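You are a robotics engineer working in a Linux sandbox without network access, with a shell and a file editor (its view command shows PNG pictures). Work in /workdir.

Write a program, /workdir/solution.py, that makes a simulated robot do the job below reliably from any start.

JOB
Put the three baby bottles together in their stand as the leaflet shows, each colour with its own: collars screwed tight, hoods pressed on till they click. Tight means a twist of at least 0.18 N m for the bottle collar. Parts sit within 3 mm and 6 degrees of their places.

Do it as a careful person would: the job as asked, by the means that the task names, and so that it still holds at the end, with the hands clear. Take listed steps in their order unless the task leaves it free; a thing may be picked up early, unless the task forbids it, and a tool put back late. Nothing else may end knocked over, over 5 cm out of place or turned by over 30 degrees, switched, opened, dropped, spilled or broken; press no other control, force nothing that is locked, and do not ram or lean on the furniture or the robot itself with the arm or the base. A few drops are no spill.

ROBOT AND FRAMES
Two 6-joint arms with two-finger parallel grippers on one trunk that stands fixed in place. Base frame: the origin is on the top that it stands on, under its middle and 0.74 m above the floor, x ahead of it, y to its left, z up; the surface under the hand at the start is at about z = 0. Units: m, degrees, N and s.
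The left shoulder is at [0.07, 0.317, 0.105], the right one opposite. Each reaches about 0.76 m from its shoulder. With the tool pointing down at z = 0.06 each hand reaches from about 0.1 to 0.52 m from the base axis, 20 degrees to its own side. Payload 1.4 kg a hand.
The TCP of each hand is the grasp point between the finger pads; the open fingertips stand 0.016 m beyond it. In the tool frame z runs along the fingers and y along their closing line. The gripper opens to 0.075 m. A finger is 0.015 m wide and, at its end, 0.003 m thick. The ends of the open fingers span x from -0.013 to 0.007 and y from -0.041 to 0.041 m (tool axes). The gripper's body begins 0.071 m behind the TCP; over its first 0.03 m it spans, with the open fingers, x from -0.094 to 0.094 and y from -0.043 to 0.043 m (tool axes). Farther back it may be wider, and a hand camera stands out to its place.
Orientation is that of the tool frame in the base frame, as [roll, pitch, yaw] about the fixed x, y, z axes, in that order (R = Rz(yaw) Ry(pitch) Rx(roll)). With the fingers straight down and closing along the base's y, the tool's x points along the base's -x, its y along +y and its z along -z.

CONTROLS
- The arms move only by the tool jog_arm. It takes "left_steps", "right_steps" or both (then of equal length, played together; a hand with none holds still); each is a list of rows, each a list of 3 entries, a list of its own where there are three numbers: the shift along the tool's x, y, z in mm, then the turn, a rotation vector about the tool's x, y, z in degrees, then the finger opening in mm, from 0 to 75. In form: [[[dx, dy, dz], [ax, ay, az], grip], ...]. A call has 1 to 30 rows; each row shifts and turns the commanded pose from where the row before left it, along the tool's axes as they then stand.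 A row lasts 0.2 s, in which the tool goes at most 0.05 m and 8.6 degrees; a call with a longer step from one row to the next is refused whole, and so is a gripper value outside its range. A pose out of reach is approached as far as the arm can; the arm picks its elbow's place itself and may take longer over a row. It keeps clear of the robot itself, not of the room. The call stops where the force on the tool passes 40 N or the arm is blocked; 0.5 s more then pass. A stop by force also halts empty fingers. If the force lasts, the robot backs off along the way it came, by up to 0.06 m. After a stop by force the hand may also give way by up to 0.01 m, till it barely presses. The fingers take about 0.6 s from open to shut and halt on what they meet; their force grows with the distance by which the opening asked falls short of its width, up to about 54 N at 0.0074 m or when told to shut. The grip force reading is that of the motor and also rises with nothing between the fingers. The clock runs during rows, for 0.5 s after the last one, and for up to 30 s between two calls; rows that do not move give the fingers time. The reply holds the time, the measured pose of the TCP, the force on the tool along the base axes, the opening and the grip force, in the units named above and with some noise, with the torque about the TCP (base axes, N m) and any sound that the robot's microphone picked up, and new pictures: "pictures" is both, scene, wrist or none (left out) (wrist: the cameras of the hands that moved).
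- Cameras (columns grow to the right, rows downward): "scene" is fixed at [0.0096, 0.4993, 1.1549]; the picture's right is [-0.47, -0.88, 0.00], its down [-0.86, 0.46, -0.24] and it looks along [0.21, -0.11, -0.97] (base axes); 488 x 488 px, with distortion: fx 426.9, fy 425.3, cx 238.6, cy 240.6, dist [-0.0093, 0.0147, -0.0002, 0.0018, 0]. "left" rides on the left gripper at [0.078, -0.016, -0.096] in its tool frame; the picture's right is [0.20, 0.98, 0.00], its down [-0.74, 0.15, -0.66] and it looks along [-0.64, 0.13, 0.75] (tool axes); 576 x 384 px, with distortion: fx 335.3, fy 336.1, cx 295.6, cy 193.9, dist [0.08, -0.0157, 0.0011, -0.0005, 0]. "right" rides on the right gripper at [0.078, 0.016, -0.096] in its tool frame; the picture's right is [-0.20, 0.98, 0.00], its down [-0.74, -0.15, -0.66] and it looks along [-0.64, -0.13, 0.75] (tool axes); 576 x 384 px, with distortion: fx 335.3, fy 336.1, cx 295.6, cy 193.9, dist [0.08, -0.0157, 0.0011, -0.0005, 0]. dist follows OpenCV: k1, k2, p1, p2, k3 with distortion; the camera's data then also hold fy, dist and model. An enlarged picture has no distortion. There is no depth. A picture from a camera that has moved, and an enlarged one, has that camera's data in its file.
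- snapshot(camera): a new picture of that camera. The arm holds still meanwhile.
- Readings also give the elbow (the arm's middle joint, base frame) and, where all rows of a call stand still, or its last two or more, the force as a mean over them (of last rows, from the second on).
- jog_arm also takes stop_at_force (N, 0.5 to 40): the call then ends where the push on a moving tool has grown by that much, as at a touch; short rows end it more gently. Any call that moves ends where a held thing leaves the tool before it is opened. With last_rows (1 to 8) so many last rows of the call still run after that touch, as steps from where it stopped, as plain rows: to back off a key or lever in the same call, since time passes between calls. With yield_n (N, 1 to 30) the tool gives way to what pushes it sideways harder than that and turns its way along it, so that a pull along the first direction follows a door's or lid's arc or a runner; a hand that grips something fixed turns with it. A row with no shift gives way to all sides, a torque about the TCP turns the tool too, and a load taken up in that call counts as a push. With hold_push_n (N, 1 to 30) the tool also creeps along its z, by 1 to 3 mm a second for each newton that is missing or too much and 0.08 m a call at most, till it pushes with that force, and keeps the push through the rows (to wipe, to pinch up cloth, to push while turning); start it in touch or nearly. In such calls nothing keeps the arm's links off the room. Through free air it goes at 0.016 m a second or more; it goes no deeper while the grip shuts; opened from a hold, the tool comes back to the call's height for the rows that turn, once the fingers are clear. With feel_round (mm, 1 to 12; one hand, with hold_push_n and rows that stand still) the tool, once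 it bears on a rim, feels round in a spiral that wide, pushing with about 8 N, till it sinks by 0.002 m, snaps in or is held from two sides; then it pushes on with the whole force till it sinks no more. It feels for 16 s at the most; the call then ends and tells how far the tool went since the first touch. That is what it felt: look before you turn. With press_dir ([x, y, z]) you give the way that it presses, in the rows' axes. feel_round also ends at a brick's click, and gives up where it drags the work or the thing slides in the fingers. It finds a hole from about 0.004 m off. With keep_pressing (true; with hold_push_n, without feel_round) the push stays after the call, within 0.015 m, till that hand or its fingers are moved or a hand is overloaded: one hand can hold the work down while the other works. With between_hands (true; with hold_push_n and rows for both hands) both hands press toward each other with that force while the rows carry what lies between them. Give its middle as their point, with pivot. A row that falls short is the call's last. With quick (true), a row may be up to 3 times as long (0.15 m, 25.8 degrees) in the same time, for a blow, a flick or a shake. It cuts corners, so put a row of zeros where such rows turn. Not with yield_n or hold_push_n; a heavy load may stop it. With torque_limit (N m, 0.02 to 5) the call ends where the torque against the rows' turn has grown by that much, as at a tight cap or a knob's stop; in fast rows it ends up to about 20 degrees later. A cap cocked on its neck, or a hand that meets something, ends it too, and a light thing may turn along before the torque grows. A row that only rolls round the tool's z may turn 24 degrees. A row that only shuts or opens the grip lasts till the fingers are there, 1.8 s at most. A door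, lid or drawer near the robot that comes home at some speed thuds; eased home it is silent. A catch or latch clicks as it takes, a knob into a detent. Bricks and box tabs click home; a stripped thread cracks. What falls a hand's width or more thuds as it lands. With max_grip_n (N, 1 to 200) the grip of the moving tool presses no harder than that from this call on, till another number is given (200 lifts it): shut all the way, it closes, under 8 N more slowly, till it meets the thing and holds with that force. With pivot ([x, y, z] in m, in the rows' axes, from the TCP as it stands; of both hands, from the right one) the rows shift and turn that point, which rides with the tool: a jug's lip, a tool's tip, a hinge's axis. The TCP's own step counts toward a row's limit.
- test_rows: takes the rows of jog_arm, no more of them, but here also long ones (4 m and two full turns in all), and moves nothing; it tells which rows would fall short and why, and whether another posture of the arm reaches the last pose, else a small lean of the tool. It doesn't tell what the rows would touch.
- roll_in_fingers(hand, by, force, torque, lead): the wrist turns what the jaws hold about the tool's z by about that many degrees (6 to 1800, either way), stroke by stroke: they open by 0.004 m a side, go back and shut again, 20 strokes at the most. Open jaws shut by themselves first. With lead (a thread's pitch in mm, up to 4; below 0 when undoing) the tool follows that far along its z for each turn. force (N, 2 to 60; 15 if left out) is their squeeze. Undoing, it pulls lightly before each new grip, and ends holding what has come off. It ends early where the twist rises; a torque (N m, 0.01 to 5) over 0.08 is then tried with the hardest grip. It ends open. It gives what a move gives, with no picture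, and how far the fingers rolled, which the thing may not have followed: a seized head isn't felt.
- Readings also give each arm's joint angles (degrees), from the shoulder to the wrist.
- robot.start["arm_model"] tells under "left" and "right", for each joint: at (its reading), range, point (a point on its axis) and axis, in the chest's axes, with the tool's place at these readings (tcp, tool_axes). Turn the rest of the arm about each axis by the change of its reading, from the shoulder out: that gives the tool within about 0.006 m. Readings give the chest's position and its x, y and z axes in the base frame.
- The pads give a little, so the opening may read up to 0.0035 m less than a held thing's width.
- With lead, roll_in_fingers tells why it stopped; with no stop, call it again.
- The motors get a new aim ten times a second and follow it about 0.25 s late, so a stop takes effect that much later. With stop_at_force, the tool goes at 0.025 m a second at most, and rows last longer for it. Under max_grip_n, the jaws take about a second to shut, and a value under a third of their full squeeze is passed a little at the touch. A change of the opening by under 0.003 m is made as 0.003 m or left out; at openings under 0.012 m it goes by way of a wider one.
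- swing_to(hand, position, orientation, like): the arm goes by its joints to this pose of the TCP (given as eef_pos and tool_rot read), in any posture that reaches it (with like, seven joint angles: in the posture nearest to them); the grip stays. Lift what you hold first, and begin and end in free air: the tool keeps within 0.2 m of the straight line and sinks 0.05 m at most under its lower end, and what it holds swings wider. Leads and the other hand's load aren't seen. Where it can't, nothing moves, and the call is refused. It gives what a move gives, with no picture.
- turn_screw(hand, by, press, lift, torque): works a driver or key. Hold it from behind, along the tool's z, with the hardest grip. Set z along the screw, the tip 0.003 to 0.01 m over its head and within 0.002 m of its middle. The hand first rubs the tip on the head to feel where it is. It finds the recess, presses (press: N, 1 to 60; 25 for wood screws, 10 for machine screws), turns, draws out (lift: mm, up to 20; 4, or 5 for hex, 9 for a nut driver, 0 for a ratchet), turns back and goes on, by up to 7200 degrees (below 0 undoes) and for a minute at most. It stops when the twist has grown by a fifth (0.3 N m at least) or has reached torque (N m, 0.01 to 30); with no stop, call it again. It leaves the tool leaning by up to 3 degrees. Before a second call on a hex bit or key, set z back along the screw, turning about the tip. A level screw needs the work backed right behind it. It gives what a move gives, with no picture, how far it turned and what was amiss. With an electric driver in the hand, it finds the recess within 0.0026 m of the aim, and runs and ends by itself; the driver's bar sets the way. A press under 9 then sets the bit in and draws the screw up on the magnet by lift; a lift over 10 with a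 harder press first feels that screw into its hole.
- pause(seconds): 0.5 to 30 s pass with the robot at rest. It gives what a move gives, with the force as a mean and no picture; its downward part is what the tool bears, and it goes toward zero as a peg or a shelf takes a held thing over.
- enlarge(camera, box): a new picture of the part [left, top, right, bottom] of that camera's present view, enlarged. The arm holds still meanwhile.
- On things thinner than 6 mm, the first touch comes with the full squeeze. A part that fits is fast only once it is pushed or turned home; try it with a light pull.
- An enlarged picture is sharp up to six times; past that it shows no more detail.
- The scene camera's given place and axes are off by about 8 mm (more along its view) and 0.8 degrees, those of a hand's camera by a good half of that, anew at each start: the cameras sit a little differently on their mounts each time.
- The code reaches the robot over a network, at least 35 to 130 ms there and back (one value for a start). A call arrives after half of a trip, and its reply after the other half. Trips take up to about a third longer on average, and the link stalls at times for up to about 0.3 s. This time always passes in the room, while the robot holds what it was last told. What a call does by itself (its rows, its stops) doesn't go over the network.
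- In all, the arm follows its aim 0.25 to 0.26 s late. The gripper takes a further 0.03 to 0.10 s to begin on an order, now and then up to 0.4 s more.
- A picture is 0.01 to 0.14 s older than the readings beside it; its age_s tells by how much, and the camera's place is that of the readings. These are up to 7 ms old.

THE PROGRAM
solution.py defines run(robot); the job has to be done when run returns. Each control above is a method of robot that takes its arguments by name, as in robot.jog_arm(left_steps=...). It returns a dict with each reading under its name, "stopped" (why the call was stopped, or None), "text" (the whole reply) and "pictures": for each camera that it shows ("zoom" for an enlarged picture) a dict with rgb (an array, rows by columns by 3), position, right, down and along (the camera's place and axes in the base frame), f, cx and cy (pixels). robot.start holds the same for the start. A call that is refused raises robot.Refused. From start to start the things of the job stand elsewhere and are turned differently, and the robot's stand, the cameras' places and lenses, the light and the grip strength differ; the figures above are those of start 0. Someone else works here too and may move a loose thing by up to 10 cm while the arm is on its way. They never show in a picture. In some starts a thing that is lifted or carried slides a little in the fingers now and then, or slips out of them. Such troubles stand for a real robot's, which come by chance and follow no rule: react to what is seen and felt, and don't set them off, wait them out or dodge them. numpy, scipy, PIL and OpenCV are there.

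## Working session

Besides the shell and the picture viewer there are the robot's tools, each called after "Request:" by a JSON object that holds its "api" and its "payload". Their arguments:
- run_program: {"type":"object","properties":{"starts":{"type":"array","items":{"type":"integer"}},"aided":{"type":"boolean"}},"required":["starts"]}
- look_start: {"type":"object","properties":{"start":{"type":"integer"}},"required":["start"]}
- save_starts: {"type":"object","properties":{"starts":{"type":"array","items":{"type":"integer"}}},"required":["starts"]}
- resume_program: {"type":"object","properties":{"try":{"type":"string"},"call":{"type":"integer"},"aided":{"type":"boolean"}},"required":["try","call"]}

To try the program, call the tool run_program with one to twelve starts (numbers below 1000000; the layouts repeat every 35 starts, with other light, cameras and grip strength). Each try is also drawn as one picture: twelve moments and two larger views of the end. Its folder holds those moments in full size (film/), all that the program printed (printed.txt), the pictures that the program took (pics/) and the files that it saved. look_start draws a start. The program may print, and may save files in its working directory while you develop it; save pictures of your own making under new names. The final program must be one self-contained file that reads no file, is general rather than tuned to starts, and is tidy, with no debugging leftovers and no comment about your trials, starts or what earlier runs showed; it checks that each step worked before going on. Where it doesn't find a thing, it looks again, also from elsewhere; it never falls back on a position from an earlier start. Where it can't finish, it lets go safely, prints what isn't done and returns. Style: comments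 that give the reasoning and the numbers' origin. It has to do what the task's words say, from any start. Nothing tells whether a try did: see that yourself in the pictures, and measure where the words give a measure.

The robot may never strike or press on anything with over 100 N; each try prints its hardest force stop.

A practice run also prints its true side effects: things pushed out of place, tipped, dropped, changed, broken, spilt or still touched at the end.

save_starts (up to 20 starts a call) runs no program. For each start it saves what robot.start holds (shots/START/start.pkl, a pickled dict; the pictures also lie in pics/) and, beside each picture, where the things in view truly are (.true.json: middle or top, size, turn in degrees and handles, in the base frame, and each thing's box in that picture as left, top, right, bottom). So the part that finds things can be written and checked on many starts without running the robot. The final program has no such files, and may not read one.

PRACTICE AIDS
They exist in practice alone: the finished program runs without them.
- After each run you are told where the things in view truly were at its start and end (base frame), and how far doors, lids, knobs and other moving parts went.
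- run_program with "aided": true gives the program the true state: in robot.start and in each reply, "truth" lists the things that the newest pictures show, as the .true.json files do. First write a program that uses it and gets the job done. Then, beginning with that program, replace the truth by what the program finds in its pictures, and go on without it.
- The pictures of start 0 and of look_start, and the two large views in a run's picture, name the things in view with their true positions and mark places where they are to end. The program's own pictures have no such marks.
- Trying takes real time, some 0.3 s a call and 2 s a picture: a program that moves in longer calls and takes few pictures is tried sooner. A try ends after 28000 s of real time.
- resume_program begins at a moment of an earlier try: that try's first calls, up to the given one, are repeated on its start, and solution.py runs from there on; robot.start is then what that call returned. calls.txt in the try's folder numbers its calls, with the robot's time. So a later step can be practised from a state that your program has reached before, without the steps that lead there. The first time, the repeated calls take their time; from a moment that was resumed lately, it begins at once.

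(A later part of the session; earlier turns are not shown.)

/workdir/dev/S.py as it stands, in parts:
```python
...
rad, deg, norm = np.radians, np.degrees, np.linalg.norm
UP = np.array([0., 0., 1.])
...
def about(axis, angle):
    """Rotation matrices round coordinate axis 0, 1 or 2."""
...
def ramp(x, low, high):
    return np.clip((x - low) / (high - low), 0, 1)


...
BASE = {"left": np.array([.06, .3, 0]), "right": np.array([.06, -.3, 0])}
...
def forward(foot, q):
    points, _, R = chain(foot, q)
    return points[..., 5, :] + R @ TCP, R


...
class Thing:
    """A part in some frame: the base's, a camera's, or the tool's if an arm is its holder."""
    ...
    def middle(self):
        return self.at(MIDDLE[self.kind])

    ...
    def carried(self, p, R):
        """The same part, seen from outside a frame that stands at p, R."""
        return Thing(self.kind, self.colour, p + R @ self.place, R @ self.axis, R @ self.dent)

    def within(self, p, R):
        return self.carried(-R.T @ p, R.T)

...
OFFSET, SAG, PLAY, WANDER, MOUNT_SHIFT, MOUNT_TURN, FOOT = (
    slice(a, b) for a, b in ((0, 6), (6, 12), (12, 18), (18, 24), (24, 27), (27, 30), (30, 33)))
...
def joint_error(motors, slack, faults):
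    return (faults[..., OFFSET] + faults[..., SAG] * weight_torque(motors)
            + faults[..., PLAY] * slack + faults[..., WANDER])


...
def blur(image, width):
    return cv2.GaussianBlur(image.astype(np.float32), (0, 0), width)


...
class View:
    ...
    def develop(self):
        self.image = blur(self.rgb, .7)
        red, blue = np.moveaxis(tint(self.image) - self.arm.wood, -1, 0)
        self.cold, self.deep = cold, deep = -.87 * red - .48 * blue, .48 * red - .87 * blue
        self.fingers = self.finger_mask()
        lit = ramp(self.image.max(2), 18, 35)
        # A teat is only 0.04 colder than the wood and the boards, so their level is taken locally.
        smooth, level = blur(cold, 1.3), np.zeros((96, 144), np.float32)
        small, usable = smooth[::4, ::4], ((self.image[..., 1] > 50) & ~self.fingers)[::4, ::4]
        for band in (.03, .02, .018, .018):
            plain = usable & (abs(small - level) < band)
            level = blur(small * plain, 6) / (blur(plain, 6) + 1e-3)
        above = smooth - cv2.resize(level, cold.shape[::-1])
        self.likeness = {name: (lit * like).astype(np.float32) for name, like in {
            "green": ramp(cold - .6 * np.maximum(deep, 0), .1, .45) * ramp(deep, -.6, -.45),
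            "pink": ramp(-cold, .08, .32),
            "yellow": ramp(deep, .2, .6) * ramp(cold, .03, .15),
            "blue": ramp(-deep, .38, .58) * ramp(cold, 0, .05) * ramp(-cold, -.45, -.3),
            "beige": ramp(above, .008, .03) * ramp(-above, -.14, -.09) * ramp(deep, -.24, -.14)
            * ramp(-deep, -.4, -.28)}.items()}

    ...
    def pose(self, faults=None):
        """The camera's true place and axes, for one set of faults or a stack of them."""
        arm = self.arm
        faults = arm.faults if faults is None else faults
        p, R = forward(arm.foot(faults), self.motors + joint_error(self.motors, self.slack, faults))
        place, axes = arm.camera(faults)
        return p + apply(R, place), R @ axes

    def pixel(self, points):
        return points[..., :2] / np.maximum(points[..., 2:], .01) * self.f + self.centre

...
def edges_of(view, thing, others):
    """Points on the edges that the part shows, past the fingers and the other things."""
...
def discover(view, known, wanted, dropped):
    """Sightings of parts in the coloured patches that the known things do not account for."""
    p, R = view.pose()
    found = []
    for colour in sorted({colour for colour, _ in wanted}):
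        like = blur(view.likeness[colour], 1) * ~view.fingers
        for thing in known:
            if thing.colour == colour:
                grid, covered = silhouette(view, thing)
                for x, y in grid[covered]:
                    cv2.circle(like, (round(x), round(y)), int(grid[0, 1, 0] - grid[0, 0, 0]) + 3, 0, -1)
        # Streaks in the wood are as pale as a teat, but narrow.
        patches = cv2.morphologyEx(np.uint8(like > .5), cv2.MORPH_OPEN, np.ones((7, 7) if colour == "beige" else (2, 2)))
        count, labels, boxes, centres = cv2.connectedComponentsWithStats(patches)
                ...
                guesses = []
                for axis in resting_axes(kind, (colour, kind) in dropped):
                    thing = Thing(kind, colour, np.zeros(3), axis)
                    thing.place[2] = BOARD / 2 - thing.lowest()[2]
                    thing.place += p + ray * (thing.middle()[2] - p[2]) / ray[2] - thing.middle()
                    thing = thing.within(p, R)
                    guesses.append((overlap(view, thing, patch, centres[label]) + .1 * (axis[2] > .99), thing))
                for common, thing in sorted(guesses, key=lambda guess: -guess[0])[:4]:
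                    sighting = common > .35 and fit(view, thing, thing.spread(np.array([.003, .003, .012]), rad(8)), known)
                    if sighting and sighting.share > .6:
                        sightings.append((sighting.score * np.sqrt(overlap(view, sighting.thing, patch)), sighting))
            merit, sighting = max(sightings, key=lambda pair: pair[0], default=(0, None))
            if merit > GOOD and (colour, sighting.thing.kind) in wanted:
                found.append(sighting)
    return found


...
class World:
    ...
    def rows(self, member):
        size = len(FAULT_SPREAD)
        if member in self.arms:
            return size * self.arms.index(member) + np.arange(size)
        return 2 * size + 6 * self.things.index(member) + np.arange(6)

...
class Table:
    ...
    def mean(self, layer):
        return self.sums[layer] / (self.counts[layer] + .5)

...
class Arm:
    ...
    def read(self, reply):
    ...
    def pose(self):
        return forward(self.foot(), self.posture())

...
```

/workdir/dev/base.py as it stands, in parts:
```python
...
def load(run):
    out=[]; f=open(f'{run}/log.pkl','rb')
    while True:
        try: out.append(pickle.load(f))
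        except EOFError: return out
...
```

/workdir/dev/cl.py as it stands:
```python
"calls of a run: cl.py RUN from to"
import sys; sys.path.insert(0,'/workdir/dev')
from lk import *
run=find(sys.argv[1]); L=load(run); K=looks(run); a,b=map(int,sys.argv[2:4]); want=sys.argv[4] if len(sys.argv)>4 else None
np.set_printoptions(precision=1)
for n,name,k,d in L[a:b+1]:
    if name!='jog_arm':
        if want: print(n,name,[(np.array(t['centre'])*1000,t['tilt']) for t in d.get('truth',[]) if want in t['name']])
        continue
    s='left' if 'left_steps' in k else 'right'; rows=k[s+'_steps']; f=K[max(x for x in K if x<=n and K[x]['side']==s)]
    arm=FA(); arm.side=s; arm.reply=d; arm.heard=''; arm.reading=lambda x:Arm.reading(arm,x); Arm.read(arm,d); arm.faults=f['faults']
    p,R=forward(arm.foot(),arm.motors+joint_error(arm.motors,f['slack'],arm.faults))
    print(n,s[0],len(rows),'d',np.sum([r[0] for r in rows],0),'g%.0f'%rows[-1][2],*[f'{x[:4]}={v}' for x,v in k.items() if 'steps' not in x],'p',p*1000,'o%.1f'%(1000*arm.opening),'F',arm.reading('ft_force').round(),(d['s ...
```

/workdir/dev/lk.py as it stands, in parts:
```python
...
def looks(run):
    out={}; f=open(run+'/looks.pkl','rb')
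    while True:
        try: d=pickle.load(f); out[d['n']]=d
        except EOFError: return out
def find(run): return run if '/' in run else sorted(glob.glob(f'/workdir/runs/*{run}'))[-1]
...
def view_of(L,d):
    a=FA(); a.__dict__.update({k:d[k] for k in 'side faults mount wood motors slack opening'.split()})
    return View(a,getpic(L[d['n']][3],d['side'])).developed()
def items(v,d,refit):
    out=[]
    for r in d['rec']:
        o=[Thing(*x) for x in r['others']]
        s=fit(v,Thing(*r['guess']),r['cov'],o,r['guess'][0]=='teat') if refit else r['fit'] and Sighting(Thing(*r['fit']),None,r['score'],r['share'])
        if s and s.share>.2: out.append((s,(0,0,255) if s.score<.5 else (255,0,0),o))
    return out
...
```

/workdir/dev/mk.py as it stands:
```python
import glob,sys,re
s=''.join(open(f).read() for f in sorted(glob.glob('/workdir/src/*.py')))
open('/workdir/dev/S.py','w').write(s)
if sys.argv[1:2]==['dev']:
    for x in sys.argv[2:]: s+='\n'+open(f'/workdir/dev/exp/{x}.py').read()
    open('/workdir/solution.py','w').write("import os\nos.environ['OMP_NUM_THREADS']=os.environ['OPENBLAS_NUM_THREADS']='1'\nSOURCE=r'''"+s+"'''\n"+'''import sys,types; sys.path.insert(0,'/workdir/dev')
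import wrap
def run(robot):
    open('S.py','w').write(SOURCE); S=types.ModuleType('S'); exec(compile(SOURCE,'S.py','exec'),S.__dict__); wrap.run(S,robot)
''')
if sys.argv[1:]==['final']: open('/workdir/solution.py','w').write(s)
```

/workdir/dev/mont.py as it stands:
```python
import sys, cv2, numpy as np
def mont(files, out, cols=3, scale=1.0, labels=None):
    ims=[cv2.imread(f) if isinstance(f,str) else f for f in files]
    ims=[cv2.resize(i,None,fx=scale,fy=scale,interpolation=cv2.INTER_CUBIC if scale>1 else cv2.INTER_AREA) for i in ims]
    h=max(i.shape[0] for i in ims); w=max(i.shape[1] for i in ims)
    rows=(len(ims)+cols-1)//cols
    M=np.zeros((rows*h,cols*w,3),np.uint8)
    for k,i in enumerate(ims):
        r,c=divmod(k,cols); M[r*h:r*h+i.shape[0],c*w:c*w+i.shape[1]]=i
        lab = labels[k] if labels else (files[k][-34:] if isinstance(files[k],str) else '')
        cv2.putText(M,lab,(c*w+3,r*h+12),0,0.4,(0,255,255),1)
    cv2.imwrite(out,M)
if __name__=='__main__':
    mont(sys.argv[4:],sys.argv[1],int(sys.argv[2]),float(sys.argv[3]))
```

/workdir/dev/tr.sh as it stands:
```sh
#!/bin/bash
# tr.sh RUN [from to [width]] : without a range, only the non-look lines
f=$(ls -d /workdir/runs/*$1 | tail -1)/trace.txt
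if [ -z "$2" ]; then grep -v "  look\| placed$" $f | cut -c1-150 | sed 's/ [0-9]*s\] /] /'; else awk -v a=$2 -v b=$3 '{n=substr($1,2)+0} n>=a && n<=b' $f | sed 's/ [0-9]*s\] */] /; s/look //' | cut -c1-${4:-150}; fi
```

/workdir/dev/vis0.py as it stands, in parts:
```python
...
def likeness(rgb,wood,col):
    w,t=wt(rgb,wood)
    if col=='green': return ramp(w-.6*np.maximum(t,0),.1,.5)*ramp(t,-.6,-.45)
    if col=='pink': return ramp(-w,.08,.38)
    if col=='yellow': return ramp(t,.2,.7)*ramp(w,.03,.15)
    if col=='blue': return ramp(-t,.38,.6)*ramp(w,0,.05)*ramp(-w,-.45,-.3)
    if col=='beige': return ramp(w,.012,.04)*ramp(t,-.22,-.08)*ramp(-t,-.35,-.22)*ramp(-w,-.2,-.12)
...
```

```bash
cd /workdir; grep -H "trouble\|not done" runs/026*/trace.txt | sed 's/runs.026_//; s/.trace.txt//' | cut -c1-170; dev/tr.sh 026_start13 | grep -v "turn F\|press F" | sed -n 1,70p
```

```text
start13:[210 459s] trouble: no free way for the left arm
start13:[211 462s] trouble: no free way for the left arm
start13:[429 824s] trouble: the left arm was stopped in row 5 (left hand): the held thing left the tool; the commanded pose is now the measured one
start13:[536 1022s] trouble: the left arm was stopped in row 1 (left hand): the held thing left the tool; the commanded pose is now the measured one
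start13:[596 1121s] trouble: the grip on the beige teat failed at 26 mm
start13:[611 1152s] trouble: the grip on the beige teat failed at 21 mm
start13:[739 1395s] trouble: the left arm was stopped in row 7 (left hand): the held thing left the tool; the commanded pose is now the measured one
start13:[759 1432s] trouble: the left arm was stopped in row 5 (left hand): the held thing left the tool; the commanded pose is now the measured one
start13:[901 1679s] not done: the pink bottle, from fitting the teat on
start13:[901 1679s] not done: the yellow bottle, from fitting the teat on
start2:[123 275s] trouble: no free way for the left arm
start21:[639 1089s] trouble: the grip on the pink hood failed at 0 mm
start23:[140 281s] trouble: the green bottle does not sit in its place
start23:[671 1148s] trouble: no grip on the pink hood
start23:[702 1197s] trouble: no grip on the pink hood
start23:[705 1202s] trouble: no grip on the pink hood
start3:[354 589s] trouble: the left arm was stopped in row 5 (left hand): the held thing left the tool; the commanded pose is now the measured one
start3:[698 1186s] trouble: no free way for the left arm
start32:[113 248s] trouble: the grip on the green bottle failed at 0 mm
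[177] survey 50s cpu leaflet [0.45 0.05 0.49] pegs [0.38 0.58 0.27 0.58 0.17 0.58] missing {('beige', 'teat')} 17
[179] grip green bottle [0.42 0.59 0.07] axis [0.02 0.   1.  ] left lean 20 h 68 q [ 36.  38.  64.  65. -15. -46.] 0.3s
[188] put green bottle lean 20 open 0.0511 q [ -8. -24. 134.  49.   2.   7.]
[195] let_go off [-0.82 -0.62 -0.41] F [-0.1  0.4  1.8] stopped in row 10 (left hand): the force on the to
[198] sits True [-0.46 -0.04 -0.97] tilt 1.7
[200] grip pink bottle [0.28 0.8  0.02] axis [0.04 1.   0.  ] left lean 125 h 45 q [ 55.  48.  65.  44. -33. -19.] 0.8s
[210] set_down pink bottle
[210] trouble: no free way for the left arm
[211] set_down pink bottle
[211] trouble: no free way for the left arm
[212] set_down pink bottle
[217] let_go off [0. 0. 0.] F [-1.4  3.4  2.9] 
[223] grip yellow bottle [0.16 0.69 0.08] axis [0.01 0.   1.  ] left lean 25 h 68 q [74. 15. 99. 41. -1. -0.] 0.4s
[232] put yellow bottle lean 26 open 0.0513 q [ -8. -48. 143.  64. -15. -35.]
[240] let_go off [0.99 1.22 0.19] F [-0.8  2.1  0.5] stopped in row 3 (left hand): the force on the too
[245] sits True [1.12 1.04 0.32] tilt 0.8
[248] grip pink bottle [ 0.24 -0.24  0.03] axis [ 0. -1.  0.] right lean 50 h 68 q [-27.   2. 143.  56. -35.  56.] 0.3s
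[258] put pink bottle lean 50 open 0.0507 q [62. 40. 73. 17. -6. -5.]
[268] let_go off [-0.03  0.16 -1.33] F [-0.8 -1.3  2.5] 
[271] sits True [0.99 1.13 0.71] tilt 2.1
[274] grip blue vent [0.44 0.72 0.01] axis [0.9  0.43 0.07] left lean 120 h 75 q [49. 53. 55. 40. 13. 20.] 0.8s
[284] set_down blue vent
[289] let_go off [0. 0. 0.] F [ 0.1 -1.5  0.8] 
[294] grip blue vent [0.11 0.51 0.02] axis [0.94 0.18 0.3 ] left lean 60 h 75 q [ 53.   3. 127.  54. -15.  37.] 0.2s
[303] put blue vent lean 58 open 0.0352 q [-20. -35. 146.  13. -17. -11.]
[310] let_go off [ 1.31 -0.83  7.78] F [-0.2 -0.3  2.4] 
[315] sits True [ 0.23  0.08 -1.68] tilt 0.8
[317] grip blue vent [0.31 0.6  0.02] axis [ 0.87 -0.45  0.19] left lean 75 h 75 q [41. 35. 81. 65. -4. 68.] 0.8s
[326] set_down blue vent
[330] let_go off [0. 0. 0.] F [-0.4  1.4  0.3] stopped in row 6 (left hand): the force on the too
[335] grip blue vent [0.27 0.16 0.02] axis [ 0.73 -0.66  0.2 ] right lean 55 h 75 q [ 53.  49.  64.  65. -23.  95.] 0.2s
[346] put blue vent lean 54 open 0.0352 q [72. 36. 71. 19.  1. -1.]
[359] let_go off [0.8  1.25 7.04] F [0.7 1.  0.9] 
[365] sits True [ 0.22 -0.13 -0.99] tilt 1.2
[368] grip blue vent [ 0.24 -0.24  0.02] axis [0.68 0.71 0.2 ] right lean 65 h 75 q [ 29.   8. 123.  62.   4. -17.] 0.2s
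[377] put blue vent lean 64 open 0.0353 q [ 77.  34.  82.   0. -11.  -5.]
[387] let_go off [0.02 1.32 6.26] F [-0.1 -0.1  1.5] 
[394] sits True [ 0.36 -1.23 -0.4 ] tilt 2.1
[396] grip beige teat [0.34 0.52 0.02] axis [0.   0.01 1.  ] left lean 25 h 31 q [ 38.   9. 115.  32.   2.   4.] 0.1s
[408] put beige teat lean 25 open 0.0103 q [ -8. -28. 118.  65.   1.   4.]
[416] let_go off [ 0.18 -0.15  1.57] F [-0.2 -0.4  4.2] 
[419] sits True [ 0.08 -0.21  1.15] tilt 0.6
[421] grip beige teat [0.26 0.46 0.01] axis [-0.   -0.25  0.97] left lean 20 h 31 q [ 32.  -7. 131.  50.   8.  93.] 0.2s
[429] trouble: the left arm was stopped in row 5 (left hand): the held thing left the tool; the commanded pose is now the measured one
[437] grip beige teat [0.26 0.48 0.02] axis [ 0.22  0.91 -0.36] left lean 110 h 31 q [ 47.  16. 112.  53.   0. -29.] 1.0s
[448] set_down beige teat
[452] let_go off [0. 0. 0.] F [-0.6  0.9  0.9] 
[457] grip beige teat [0.36 0.36 0.01] axis [ 0.66  0.65 -0.37] left lean 110 h 31 q [ 17.  27.  99.  56.   1. -28.] 1.1s
[470] set_down beige teat
[474] let_go off [0. 0. 0.] F [-1.7  1.1  3.8] 
[479] grip beige teat [0.27 0.15 0.01] axis [-0.39 -0.85 -0.36] left lean 110 h 31 q [-48.   8. 122.  50.  -1.  67.] 1.5s
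[493] set_down beige teat
[499] let_go off [0. 0. 0.] F [-3.3 -1.5  3.6] 
[506] grip beige teat [0.37 0.36 0.01] axis [ 0.44  0.82 -0.37] left lean 110 h 31 q [ 18.  25. 100.  55.   1. -43.] 0.9s
[517] set_down beige teat
[521] let_go off [0. 0. 0.] F [ 0.6 -0.1  0.8] 
[526] grip beige teat [0.27 0.15 0.01] axis [-0.35 -0.87 -0.35] left lean 110 h 31 q [-47.   9. 122.  50.  -1.  64.] 1.3s
[535] set_down beige teat
[536] trouble: the left arm was stopped in row 1 (left hand): the held thing left the tool; the commanded pose is now the measured one
[537] set_down beige teat
[541] let_go off [0. 0. 0.] F [-2.1  0.   0.5] 
[546] grip beige teat [0.36 0.36 0.01] axis [ 0.93 -0.01 -0.38] left lean 110 h 31 q [ 9. 28. 96. 58. -0. 10.] 1.0s
[557] set_down beige teat
[562] let_go off [0. 0. 0.] F [-0.1  1.   1. ] 
[567] grip beige teat [0.27 0.15 0.01] axis [-0.35 -0.86 -0.37] left lean 110 h 31 q [-48.   9. 122.  50.  -2.  65.] 1.1s
[578] set_down beige teat
[582] let_go off [0. 0. 0.] F [-0.2  0.1  1.3] 
[587] grip beige teat [0.27 0.15 0.01] axis [-0.37 -0.84 -0.4 ] left lean -115 h 31 q [-29.   4. 127.  48.   1. -96.] 1.2s
[596] trouble: the grip on the beige teat failed at 26 mm
[601] grip beige teat [0.27 0.15 0.01] axis [-0.38 -0.84 -0.38] left lean 110 h 31 q [-48.  10. 121.  50.  -2.  66.] 1.2s
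```

```bash
cd /workdir; cat > dev/sees.py <<'E'
"looks of a run that have a point in view: sees.py RUN x y z [from to]"
import sys; sys.path.insert(0,'/workdir/dev')
from lk import *
run=find(sys.argv[1]); X=np.array(list(map(float,sys.argv[2:5]))); K=looks(run); a,b=map(int,sys.argv[5:7]) if sys.argv[5:] else (0,9999); out=[]
for n in sorted(K):
    d=K[n]
    if not a<=n<=b: continue
    f=d['faults']; p,R=forward(BASE[d['side']]+f[FOOT],d['motors']+joint_error(d['motors'],d['slack'],f))
    c=((X-p)@R-d['mount'][0])@d['mount'][1]; u=c[:2]/c[2]*335+[295,194]
    if c[2]>0 and 10<u[0]<566 and 10<u[1]<320 and norm(c)<.6: out.append(f'{n}{d["side"][0]}({u[0]:.0f},{u[1]:.0f},{norm(c):.2f})')
print(*out)
E
python3 dev/sees.py 026_start13 .008 .533 .019; python3 dev/cl.py 026_start13 422 431 | cut -c1-170;  python3 dev/cl.py 026_start3 346 356 | cut -c1-170; dev/tr.sh 026_start3 340 375; sed -n 1,200p dev/lk.py
```

```text
89l(186,65,0.29) 91l(72,116,0.38) 111l(445,262,0.41) 124l(487,269,0.51) 128l(372,199,0.36) 130l(257,302,0.38) 154l(450,140,0.33) 177l(373,196,0.36) 435l(490,317,0.49) 851l(561,245,0.47) 860l(561,243,0.47)
422 l 14 d [-141.8  -42.6   86.9] g30 p [248.4 447.8 111.5] o29.6 F [1. 1. 1.]  
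424 l 4 d [ 1.5  2.2 32.2] g30 p [252.2 449.6  80.4] o29.6 F [0. 0. 1.]  
425 l 6 d [ 4.   1.6 39.7] g30 stop=12 p [258.  452.6  40.7] o29.6 F [-0.  1.  2.]  
427 l 2 d [0. 0. 0.] g10 max_=12 p [258.  452.8  40.2] o11.0 F [-2. -1.  4.]  
428 l 1 d [0. 0. 0.] g10 p [258.1 452.6  40.2] o11.0 F [ 0. -0.  3.]  
429 l 7 d [ -6.5  -4.7 -71.8] g10 p [250.7 448.8  96.9] o12.3 F [-0. -0. -2.]  5 (left): the held thing left the tool; the comman 
430 l 3 d [0. 0. 0.] g10 p [250.5 448.9  97.2] o8.6 F [-0. -1.  0.]  
431 l 2 d [0. 0. 0.] g26 max_=200 p [250.5 448.9  97.2] o25.6 F [-0.  0. -0.]  
346 l 6 d [20.8 -1.  34.5] g69 stop=12 p [221.3  68.3  29.8] o68.8 F [-1.  0.  1.]  
348 l 2 d [ 1.8 -3.5 -0.4] g69 p [216.8  68.   27.6] o68.8 F [-1. -0.  0.]  
349 l 2 d [-1.5  0.1 -1.6] g69 p [217.6  66.1  29.4] o68.8 F [-1.  1. -2.]  
350 l 2 d [0. 0. 0.] g0 max_=30 p [216.4  65.1  29.8] o51.1 F [-0.  0.  0.]  
351 l 1 d [0. 0. 0.] g0 p [216.4  65.1  29.9] o51.1 F [1. 1. 0.]  
352 l 7 d [-36.7   1.4 -60.5] g0 p [215.3  63.1  99.9] o51.1 F [ 1.  0. -2.]  
354 l 14 d [-34.4 328.8 -94. ] g0 p [311.9 140.8 163.2] o26.3 F [-2.  0. -2.]  5 (left): the held thing left the tool; the comman 
355 l 3 d [0. 0. 0.] g0 p [311.8 140.7 163.1] o0.0 F [ 0. -0.  1.]  
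356 l 2 d [0. 0. 0.] g17 max_=200 p [311.8 140.6 163.1] o17.0 F [ 0. -0.  0.]  
[340] l  sits<accept bt84/4 e(-0.8,-1.1,-1.2) t2/0
[340] sits True [-1.17 -1.27  0.76] tilt 1.8
[340] beige teat placed
[342] l  inspect<find gc87/10 gh88/9 pc92/4 yh93/10 yc93/10
[342] grip green collar [0.22 0.06 0.02] axis [-0.02  0.02  1.  ] left lean 25 h 14 q [-59. -10. 137.  27.   0.   2.] 0.2s
[344] l  check<pick gc84/7 e(-2.9,1.1,3.0) t2/2 gh94/10 ph80/10 pc87/10 yh99/4 yc93/10
[347] l  check<pick gc86/10 e(-2.9,1.1,3.0) t2/2 gh91/10 ph93/10 pc85/7 yc90/5
[353] l  watch<pick gc*89/9 e(-2.6,2.2,3.2) t3/5 gh88/4 pc89/8 yh94/6 yc92/10
[353] put green collar lean 24 open 0.0511 q [  3. -10. 112.  54.   0.  -2.]
[354] trouble: the left arm was stopped in row 5 (left hand): the held thing left the tool; the commanded pose is now the measured one
[359] l  inspect<find pc85/10 yc91/10
[359] grip pink collar [0.52 0.06 0.02] axis [0.   0.01 1.  ] left lean 25 h 14 q [-28.  41.  72.  42.   1.   2.] 0.1s
[361] l  check<pick pc86/7 e(-2.7,-0.5,-2.1) t0/0
[365] l  check<pick pc83/10 e(-2.7,-0.5,-2.1) t0/0
[371] l  watch<pick pc*88/8 e(-2.6,-0.4,-1.3) t1/0
[371] put pink collar lean 26 open 0.0507 q [  9. -31. 126.  59.  -0.  -1.]
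[373] l  watch<line_up pc*89/8 e(1.2,0.8,0.6) t0/2 yr89/3 gb80/8 yb79/6 bt72/5 bt71/7 e(0.8,1.2,0.5) t1/0 bt79/5
"show looks of a run: lk.py RUN n1 n2 ... [-r refit] [-z zoom] [-c x0,y0,x1,y1]"
import sys,glob; sys.path.insert(0,'/workdir/dev')
from sv import *
def looks(run):
    out={}; f=open(run+'/looks.pkl','rb')
    while True:
        try: d=pickle.load(f); out[d['n']]=d
        except EOFError: return out
def find(run): return run if '/' in run else sorted(glob.glob(f'/workdir/runs/*{run}'))[-1]
class FA:
    foot=Arm.foot; camera=Arm.camera
def view_of(L,d):
    a=FA(); a.__dict__.update({k:d[k] for k in 'side faults mount wood motors slack opening'.split()})
    return View(a,getpic(L[d['n']][3],d['side'])).developed()
def items(v,d,refit):
    out=[]
    for r in d['rec']:
        o=[Thing(*x) for x in r['others']]
        s=fit(v,Thing(*r['guess']),r['cov'],o,r['guess'][0]=='teat') if refit else r['fit'] and Sighting(Thing(*r['fit']),None,r['score'],r['share'])
        if s and s.share>.2: out.append((s,(0,0,255) if s.score<.5 else (255,0,0),o))
    return out
if __name__=='__main__':
    a=sys.argv[1:]; opt=lambda k,d: (a.pop(a.index(k)+1),a.remove(k))[0] if k in a else d
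    z=int(opt('-z',1)); c=opt('-c',None); cols=int(opt('-n',2)); refit='-r' in a and not a.remove('-r'); raw='-p' in a and not a.remove('-p')
    run=find(a[0]); L=load(run); K=looks(run); ims=[]
    for n in map(int,a[1:]):
        n=max(k for k in K if k<=n); d=K[n]; v=view_of(L,d)
        for it in [items(v,d,refit)]+[[]]*raw:
            im=draw(v,it,z)
            if c: x0,y0,x1,y1=[z*int(x) for x in c.split(',')]; im=im[y0:y1,x0:x1].copy()
            else: im=im[:345*z]
            cv2.putText(im,str(n),(4,16),0,.6,(255,255,255),2); ims.append(im)
    cols=min(cols,len(ims)); ims+=[0*ims[0]]*(-len(ims)%cols)
    cv2.imwrite('/workdir/v/a.png',np.vstack([np.hstack(ims[i:i+cols]) for i in range(0,len(ims),cols)]))
```

```bash
cd /workdir; python3 dev/lk.py 026_start13 89 91 128 154 423 426 -n 2
```

```text
(no output)
```

View /workdir/v/a.png

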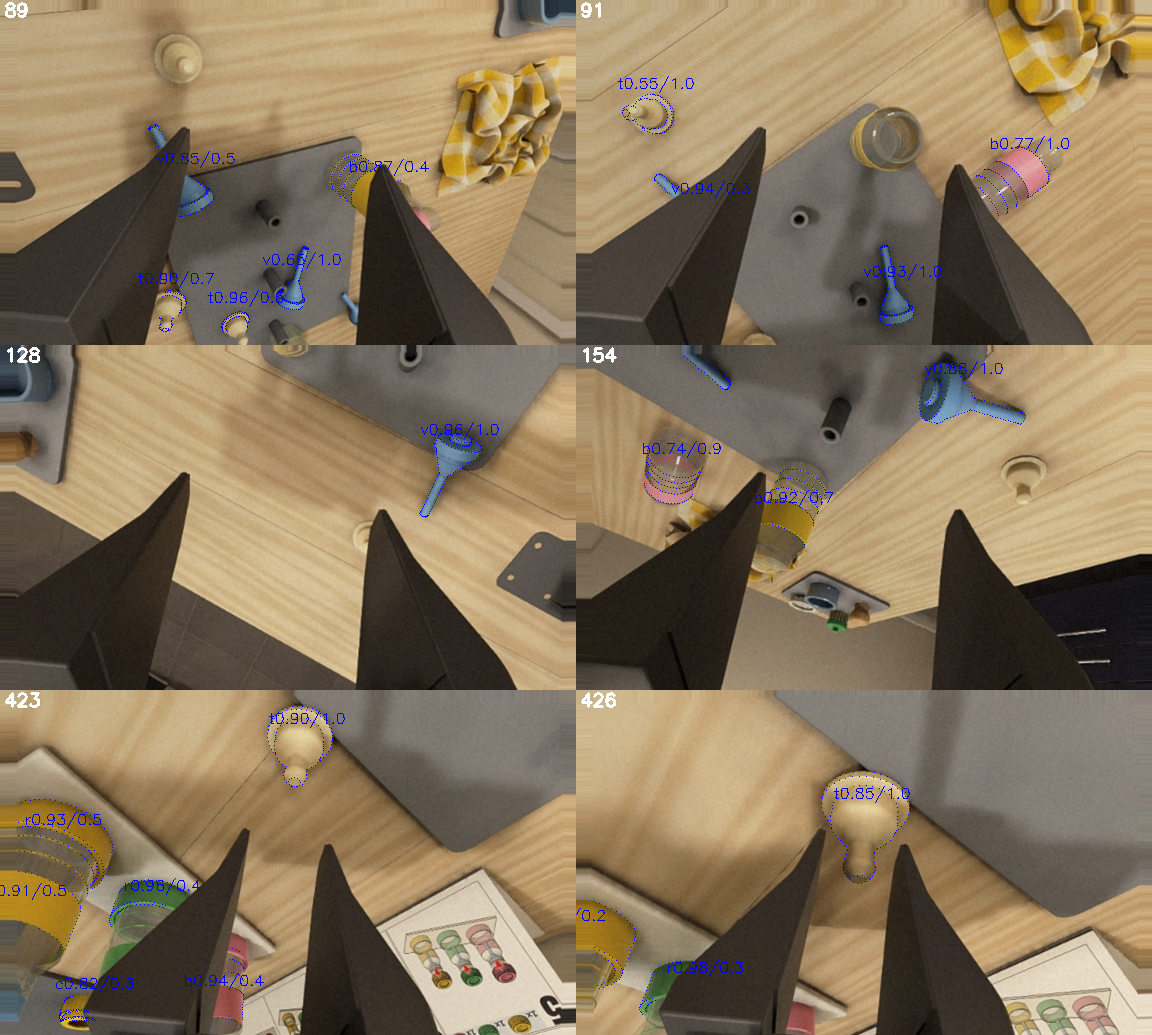

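```bash
cd /workdir; grep -n "beige teat\[\|-beige" runs/026_start13/trace.txt | sed 's/look.*\([+-]beige\)/\1/' | cut -c1-110 | head -30; cat > /tmp/l.py <<'E'
import sys; sys.path.insert(0,'/workdir/dev')
from lk import *
run=find('026_start13'); L=load(run); K=looks(run); ims=[]
for n,(x,y) in ((89,(178,60)),(91,(72,116)),(154,(450,135))):
    v=view_of(L,K[n]); sl=np.s_[max(y-60,0):max(y-60,0)+120,max(x-60,0):max(x-60,0)+120]
    g=lambda a,lo,hi: np.repeat(np.uint8(255*ramp(a[sl],lo,hi))[...,None],3,2)
    ims.append(cv2.resize(np.hstack([v.rgb[sl][...,::-1],g(blur(v.cold,1.3),-.06,.08),g(v.deep,-.2,.2),g(v.likeness['beige'],0,1)]),None,fx=2.5,fy=2.5,interpolation=cv2.INTER_NEAREST))
cv2.imwrite('v/a.png',np.vstack(ims))
E
python3 /tmp/l.py
```

```text
21:[48 106s]   +beige teat[0.34 0.53 0.01] +yellow bottle[0.18 0.31 0.02]
41:[89 201s]   +beige teat[0.01 0.53 0.01]
58:[124 282s]   -beige teat
225:[435 835s]   +beige teat[0.26 0.47 0.02]
255:[504 960s]   -beige teat
363:[763 1440s]   +beige teat[0.24 0.14 0.01]
```

View /workdir/v/a.png

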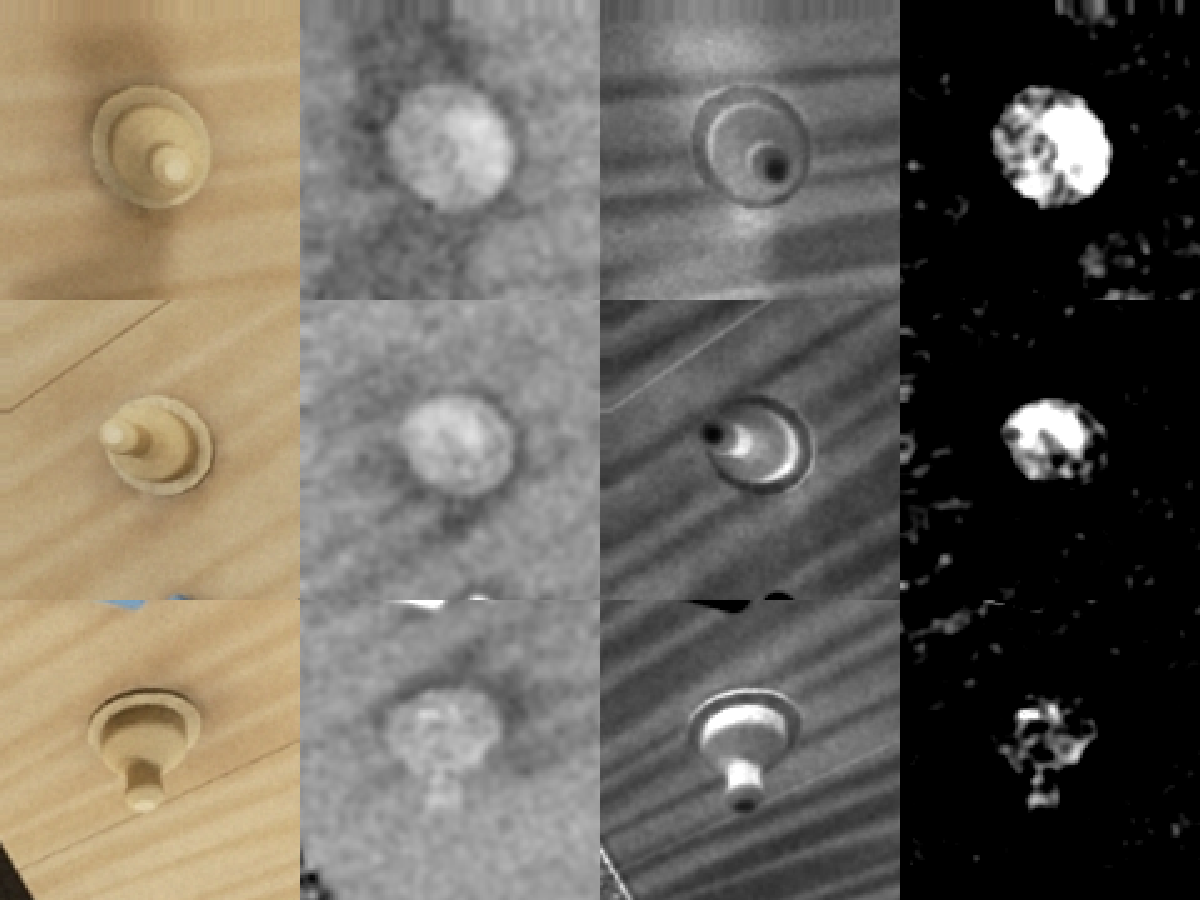

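```bash
cd /workdir; cat dev/sv.py | head -40; cat > dev/tb_make.py <<'E'
"collects views with their true teats"
import sys; sys.path.insert(0,'/workdir/dev')
from lk import *
out=[]
for run in sorted(glob.glob('/workdir/runs/02[26]_*')):
    L=load(run); K=looks(run); T=pickle.load(open(run+'/table.pkl','rb')); m=0
    for n in sorted(K):
        d=K[n]; e=L[n][3]
        if 'truth' not in e or any(h for x,h,s,c in d['things']) or any(s and x[0]=='teat' for x,h,s,c in d['things']): continue
        if not any(w in('survey','sweep','find') for w in d['where']): continue
        teats=[(np.array(t['centre']),t['tilt'],t['yaw']) for t in e['truth'] if 'bottle teat' in t['name']]
        out.append(dict(run=run[-11:],d={k:v for k,v in d.items() if k!='rec'},pic=e['pictures'],teats=teats,leaflet=T['leaflet'])); m+=1
    print(run,m)
pickle.dump(out,open('/workdir/runs/tb.pkl','wb'))
E
python3 dev/tb_make.py
cat > dev/tb.py <<'E'
"teat discovery benchmark"
import sys,time; sys.path.insert(0,'/workdir/dev')
from lk import *
from multiprocessing import Pool
cv2.setNumThreads(1)
D=pickle.load(open('/workdir/runs/tb.pkl','rb'))
def one(i):
    e=D[i]; d=e['d']; v=view_of({d['n']:(0,0,0,dict(pictures=e['pic']))},d); p,R=v.pose()
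    known=[Thing(*x).within(p,R) for x,h,s,c in d['things'] if x[0]!='teat']; known=[k for k in known if k.middle()[2]>.03]
    t=time.process_time(); found=discover(v,known,{('beige','teat')},set()); t=time.process_time()-t; rows=[]; used=set()
    for c,tilt,yaw in e['teats']:
        ax=about(2,rad(yaw-90))@about(1,rad(tilt))@UP; th=Thing('teat','beige',c-.0185*ax,ax).within(p,R)
        if th.middle()[2]<.03: continue
        hit=[j for j,s in enumerate(found) if norm(v.pixel(s.thing.middle())-v.pixel(th.middle()))*th.middle()[2]/v.f<.03]; used|=set(hit)
        if edges_of(v,th,known).share>.85: rows.append((i,norm(th.middle()),c[2]<.0215,max([found[j].score for j in hit],default=0),*v.pixel(th.middle())))
    ghosts=[]
    for j,s in enumerate(found):
        x,y,z=s.thing.carried(p,R).middle(); f,lo,hi=e['leaflet']
        if j not in used and not(x>f+.17 or x-.58*z>f+.004 and lo+.015<y<hi-.015): ghosts.append((i,s.score,*v.pixel(s.thing.middle())))
    return rows,ghosts,t
if __name__=='__main__':
    with Pool(2) as P: out=P.map(one,range(len(D)),8)
    A=np.array([r for o in out for r in o[0]]); G=np.array([g for o in out for g in o[1]]).reshape(-1,4)
    for wood in (1,0):
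        print('wood' if wood else 'board',*[f'{lo}: {(a[:,3]>0).sum()}/{len(a)} s{np.mean(a[a[:,3]>0,3]):.2f}' for lo,hi in((0,.27),(.27,.35),(.35,.43),(.43,.55)) for a in [A[(A[:,2]==wood)&(A[:,1]>lo)&(A[:,1]<hi)]]])
    print('ghosts',len(G),np.sort(G[:,1]).round(2)[-12:],'views',len(D),'t',round(np.mean([o[2] for o in out]),3)); pickle.dump((A,G),open('/tmp/tb_out.pkl','wb'))
E
time python3 dev/tb.py
```

```text
"offline survey harness"
import sys,os,glob,time,pickle; sys.path.insert(0,'/workdir/dev')
os.environ['OMP_NUM_THREADS']=os.environ['OPENBLAS_NUM_THREADS']='1'
import S
from S import *
from base import load,getpic
from mont import mont
cv2.setNumThreads(1)
np.set_printoptions(precision=2,suppress=True,linewidth=200)
HALF=dict(bottle=.055,vent=.0415,teat=.0185,collar=.0135,hood=.0235,ring=.0115)
class Fake:
    def __init__(s,start): s.start=start
    def jog_arm(s,**k): return s.next
    def snapshot(s,camera): return {'pictures':{camera:s.pic}}
def views_of(run):
    L=load(run); rob=Fake(L[0][3]); arms={k:Arm(rob,k) for k in SIDES}; V={k:[] for k in SIDES}; P={k:[] for k in SIDES}; T={}
    for n,name,k,d in L:
        for t in d.get('truth',[]): T[(t['name'],tuple(t['centre']))]=t
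        if name=='jog_arm':
            s='left' if 'left_steps' in k else 'right'; a=arms[s]; b=a.motors; a.read(d); a.slack=np.clip(a.slack-(a.motors-b)/rad(.2)*(abs(a.motors-b)>rad(1)),-1,1)
        if name=='snapshot' and k['camera']!='scene':
            a=arms[k['camera']]; rob.pic=getpic(d); p=a.snapshot(); V[a.side].append(View(a,p)); V[a.side][-1].n=n; P[a.side].append(p)
    for k in SIDES: arms[k].wood=wood_tint(V[k])
    return arms,V,truths(T.values())
def truths(T):
    out=[]
    for t in T:
        k=t['name'].split()[-1]; c=np.array(t['centre'])
        if k=='stand': out+=[('ring',c+.09*j*about(2,rad(t['yaw']))[:,0]+[0,0,.0035],0) for j in(-1,0,1)]
        elif k in HALF: out.append((k,c-[0,0,.0005*(k in('hood','collar','teat'))],t['tilt']))
    return out
def match(T,t):
    c=t.at(HALF[t.kind]); o=[x for x in T if x[0]==t.kind]
    x=min(o,key=lambda x:norm(x[1]-c)); return c-x[1],deg(np.arccos(t.axis[2]))-x[2]
def draw(view,items,z=2):
    im=cv2.resize(view.rgb[...,::-1],None,fx=z,fy=z,interpolation=cv2.INTER_CUBIC)
    for s,col,*oth in items:
        e=edges_of(view,s.thing,oth[0] if oth else [])
        for u,k in zip(e.pixels,e.sorts): cv2.circle(im,tuple(np.round((u+.5)*z-.5).astype(int).tolist()),1 if z>1 and k==0 else 0,col,-1)
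        u=view.pixel(s.thing.middle())*z; cv2.putText(im,f'{s.thing.kind[0]}{s.score:.2f}/{s.share:.1f}',(int(u[0])-30,int(u[1])-25*z),0,.5,col,1)
/workdir/runs/022_start1 41
/workdir/runs/022_start12 48
/workdir/runs/022_start2 53
/workdir/runs/022_start5 61
/workdir/runs/026_start13 82
/workdir/runs/026_start2 49
/workdir/runs/026_start21 46
/workdir/runs/026_start23 48
/workdir/runs/026_start3 45
/workdir/runs/026_start32 45
wood 0: 0/0 snan 0.27: 16/20 s0.84 0.35: 4/6 s0.90 0.43: 3/4 s0.84
board 0: 7/8 s0.83 0.27: 108/113 s0.85 0.35: 65/67 s0.87 0.43: 33/35 s0.86
ghosts 1 [0.63] views 518 t 0.121
numpy/_core/fromnumeric.py:3860: RuntimeWarning: Mean of empty slice.
  return _methods._mean(a, axis=axis, dtype=dtype,
numpy/_core/_methods.py:144: RuntimeWarning: invalid value encountered in scalar divide
  ret = ret.dtype.type(ret / rcount)

real	0m44.651s
user	1m21.946s
sys	0m3.255s
```

```bash
cd /workdir; cat > dev/tb_show.py <<'E'
import sys; sys.path.insert(0,'/workdir/dev')
from tb import *
A,G=pickle.load(open('/tmp/tb_out.pkl','rb')); ims=[]
for i,x,y,lab in [(a[0],a[4],a[5],f'{a[1]:.2f}') for a in A if a[3]==0][:18]+[(g[0],g[2],g[3],f'G{g[1]:.2f}') for g in G[np.argsort(-G[:,1])]][:12]:
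    e=D[int(i)]; d=e['d']; v=view_of({d['n']:(0,0,0,dict(pictures=e['pic']))},d); c=lambda a:cv2.getRectSubPix(a,(100,100),(float(x),float(y)))
    im=np.hstack([c(v.rgb[...,::-1].copy()),np.repeat(np.uint8(255*c(v.likeness['beige']))[...,None],3,2)]); cv2.putText(im,f'{int(i)} {lab}',(2,12),0,.45,(0,0,255),1); ims.append(im)
ims+=[0*ims[0]]*(-len(ims)%5); cv2.imwrite('/workdir/v/a.png',np.vstack([np.hstack(ims[i:i+5]) for i in range(0,len(ims),5)]))
E
python3 dev/tb_show.py
```

```text
(no output)
```

View /workdir/v/a.png

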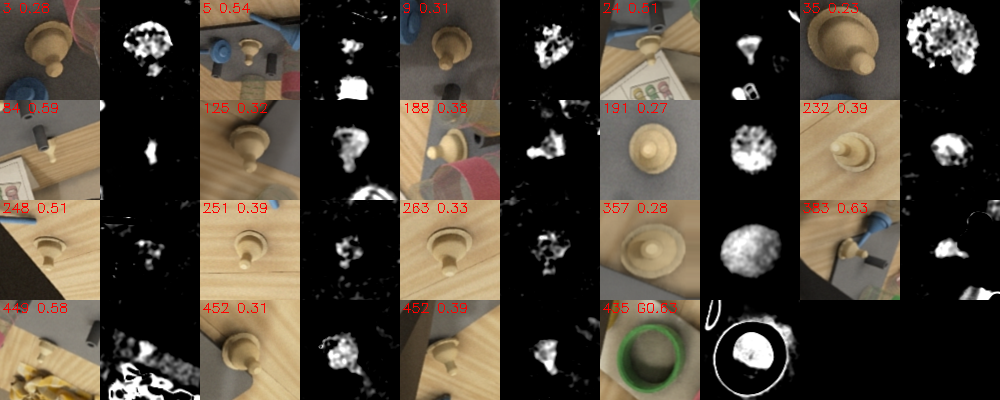

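```bash
cd /workdir; cat > /tmp/var.py <<'E'
import sys,subprocess
def go(name,*subs):
    subprocess.run('python3 dev/mk.py',shell=True); s=open('dev/S.py').read()
    for a,b in subs: assert a in s,a; s=s.replace(a,b)
    open('dev/S.py','w').write(s); print('==',name); sys.stdout.flush(); subprocess.run('python3 -W ignore dev/tb.py',shell=True)
patch=('like = blur(view.likeness[colour], 1) * ~view.fingers','like = 1.7*blur(view.likeness[colour], 2.5) * ~view.fingers')
faint=('rad(8)), known)','rad(8)), known, True)')
lev=('''        for band in (.03, .02, .018, .018):
            plain = usable & (abs(small - level) < band)
            level = blur(small * plain, 6) / (blur(plain, 6) + 1e-3)''','''        for band in (.03, .02, .012, .012):
            plain = usable & (small - level < band) & (level - small < .02+band/3)
            level = blur(small * plain, 8) / (blur(plain, 8) + 1e-3)''')
sm=('blur(cold, 1.3), np.zeros','blur(cold, 1.8), np.zeros')
go('patch',patch); go('faint',faint); go('lev',lev); go('patch faint',patch,faint); go('patch faint lev',patch,faint,lev);  go('patch faint lev sm',patch,faint,lev,sm)
E
python3 /tmp/var.py
```

```text
== patch
wood 0: 0/0 snan 0.27: 18/20 s0.81 0.35: 4/6 s0.90 0.43: 3/4 s0.84
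board 0: 8/8 s0.83 0.27: 110/113 s0.85 0.35: 67/67 s0.86 0.43: 34/35 s0.84
ghosts 0 [] views 518 t 0.126
== faint
wood 0: 0/0 snan 0.27: 18/20 s0.85 0.35: 4/6 s0.92 0.43: 3/4 s0.85
board 0: 7/8 s0.88 0.27: 110/113 s0.89 0.35: 66/67 s0.89 0.43: 33/35 s0.89
ghosts 7 [0.56 0.66 0.67 0.68 0.72 0.73 0.79] views 518 t 0.13
== lev
wood 0: 0/0 snan 0.27: 18/20 s0.84 0.35: 4/6 s0.91 0.43: 3/4 s0.85
board 0: 8/8 s0.85 0.27: 110/113 s0.87 0.35: 67/67 s0.88 0.43: 33/35 s0.87
ghosts 2 [0.59 0.61] views 518 t 0.129
== patch faint
wood 0: 0/0 snan 0.27: 18/20 s0.85 0.35: 5/6 s0.88 0.43: 3/4 s0.86
board 0: 8/8 s0.88 0.27: 113/113 s0.89 0.35: 67/67 s0.90 0.43: 34/35 s0.88
ghosts 6 [0.6  0.64 0.68 0.68 0.71 0.81] views 518 t 0.135
== patch faint lev
wood 0: 0/0 snan 0.27: 19/20 s0.86 0.35: 5/6 s0.89 0.43: 3/4 s0.86
board 0: 8/8 s0.89 0.27: 113/113 s0.90 0.35: 67/67 s0.91 0.43: 33/35 s0.89
ghosts 8 [0.59 0.62 0.65 0.68 0.68 0.7  0.72 0.79] views 518 t 0.145
== patch faint lev sm
wood 0: 0/0 snan 0.27: 19/20 s0.85 0.35: 5/6 s0.88 0.43: 3/4 s0.86
board 0: 8/8 s0.89 0.27: 113/113 s0.90 0.35: 67/67 s0.90 0.43: 34/35 s0.88
ghosts 7 [0.58 0.59 0.63 0.67 0.67 0.69 0.72] views 518 t 0.139
```

```bash
cd /workdir; python3 - <<'E'
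s=open('/tmp/var.py').read(); s=s[:s.index("go('patch',")]
s+='''
low=('ramp(above, .008, .03)','ramp(above, .005, .022)')
p2=(patch[0],patch[1].replace('1.7*','1.2*'))
go('patch lev sm',patch,lev,sm); go('p2 lev sm low',p2,lev,sm,low); go('patch lev sm low',patch,lev,sm,low)
'''
open('/tmp/var2.py','w').write(s)
E
python3 /tmp/var2.py; python3 dev/tb_show.py
```

```text
== patch lev sm
wood 0: 0/0 snan 0.27: 19/20 s0.82 0.35: 4/6 s0.90 0.43: 3/4 s0.84
board 0: 8/8 s0.86 0.27: 112/113 s0.86 0.35: 66/67 s0.87 0.43: 33/35 s0.85
ghosts 1 [0.66] views 518 t 0.138
== p2 lev sm low
wood 0: 0/0 snan 0.27: 19/20 s0.87 0.35: 5/6 s0.87 0.43: 4/4 s0.82
board 0: 8/8 s0.89 0.27: 112/113 s0.90 0.35: 67/67 s0.89 0.43: 33/35 s0.88
ghosts 2 [0.54 0.69] views 518 t 0.144
== patch lev sm low
wood 0: 0/0 snan 0.27: 20/20 s0.86 0.35: 6/6 s0.83 0.43: 4/4 s0.82
board 0: 8/8 s0.89 0.27: 111/113 s0.89 0.35: 65/67 s0.89 0.43: 32/35 s0.88
ghosts 2 [0.56 0.67] views 518 t 0.17
```

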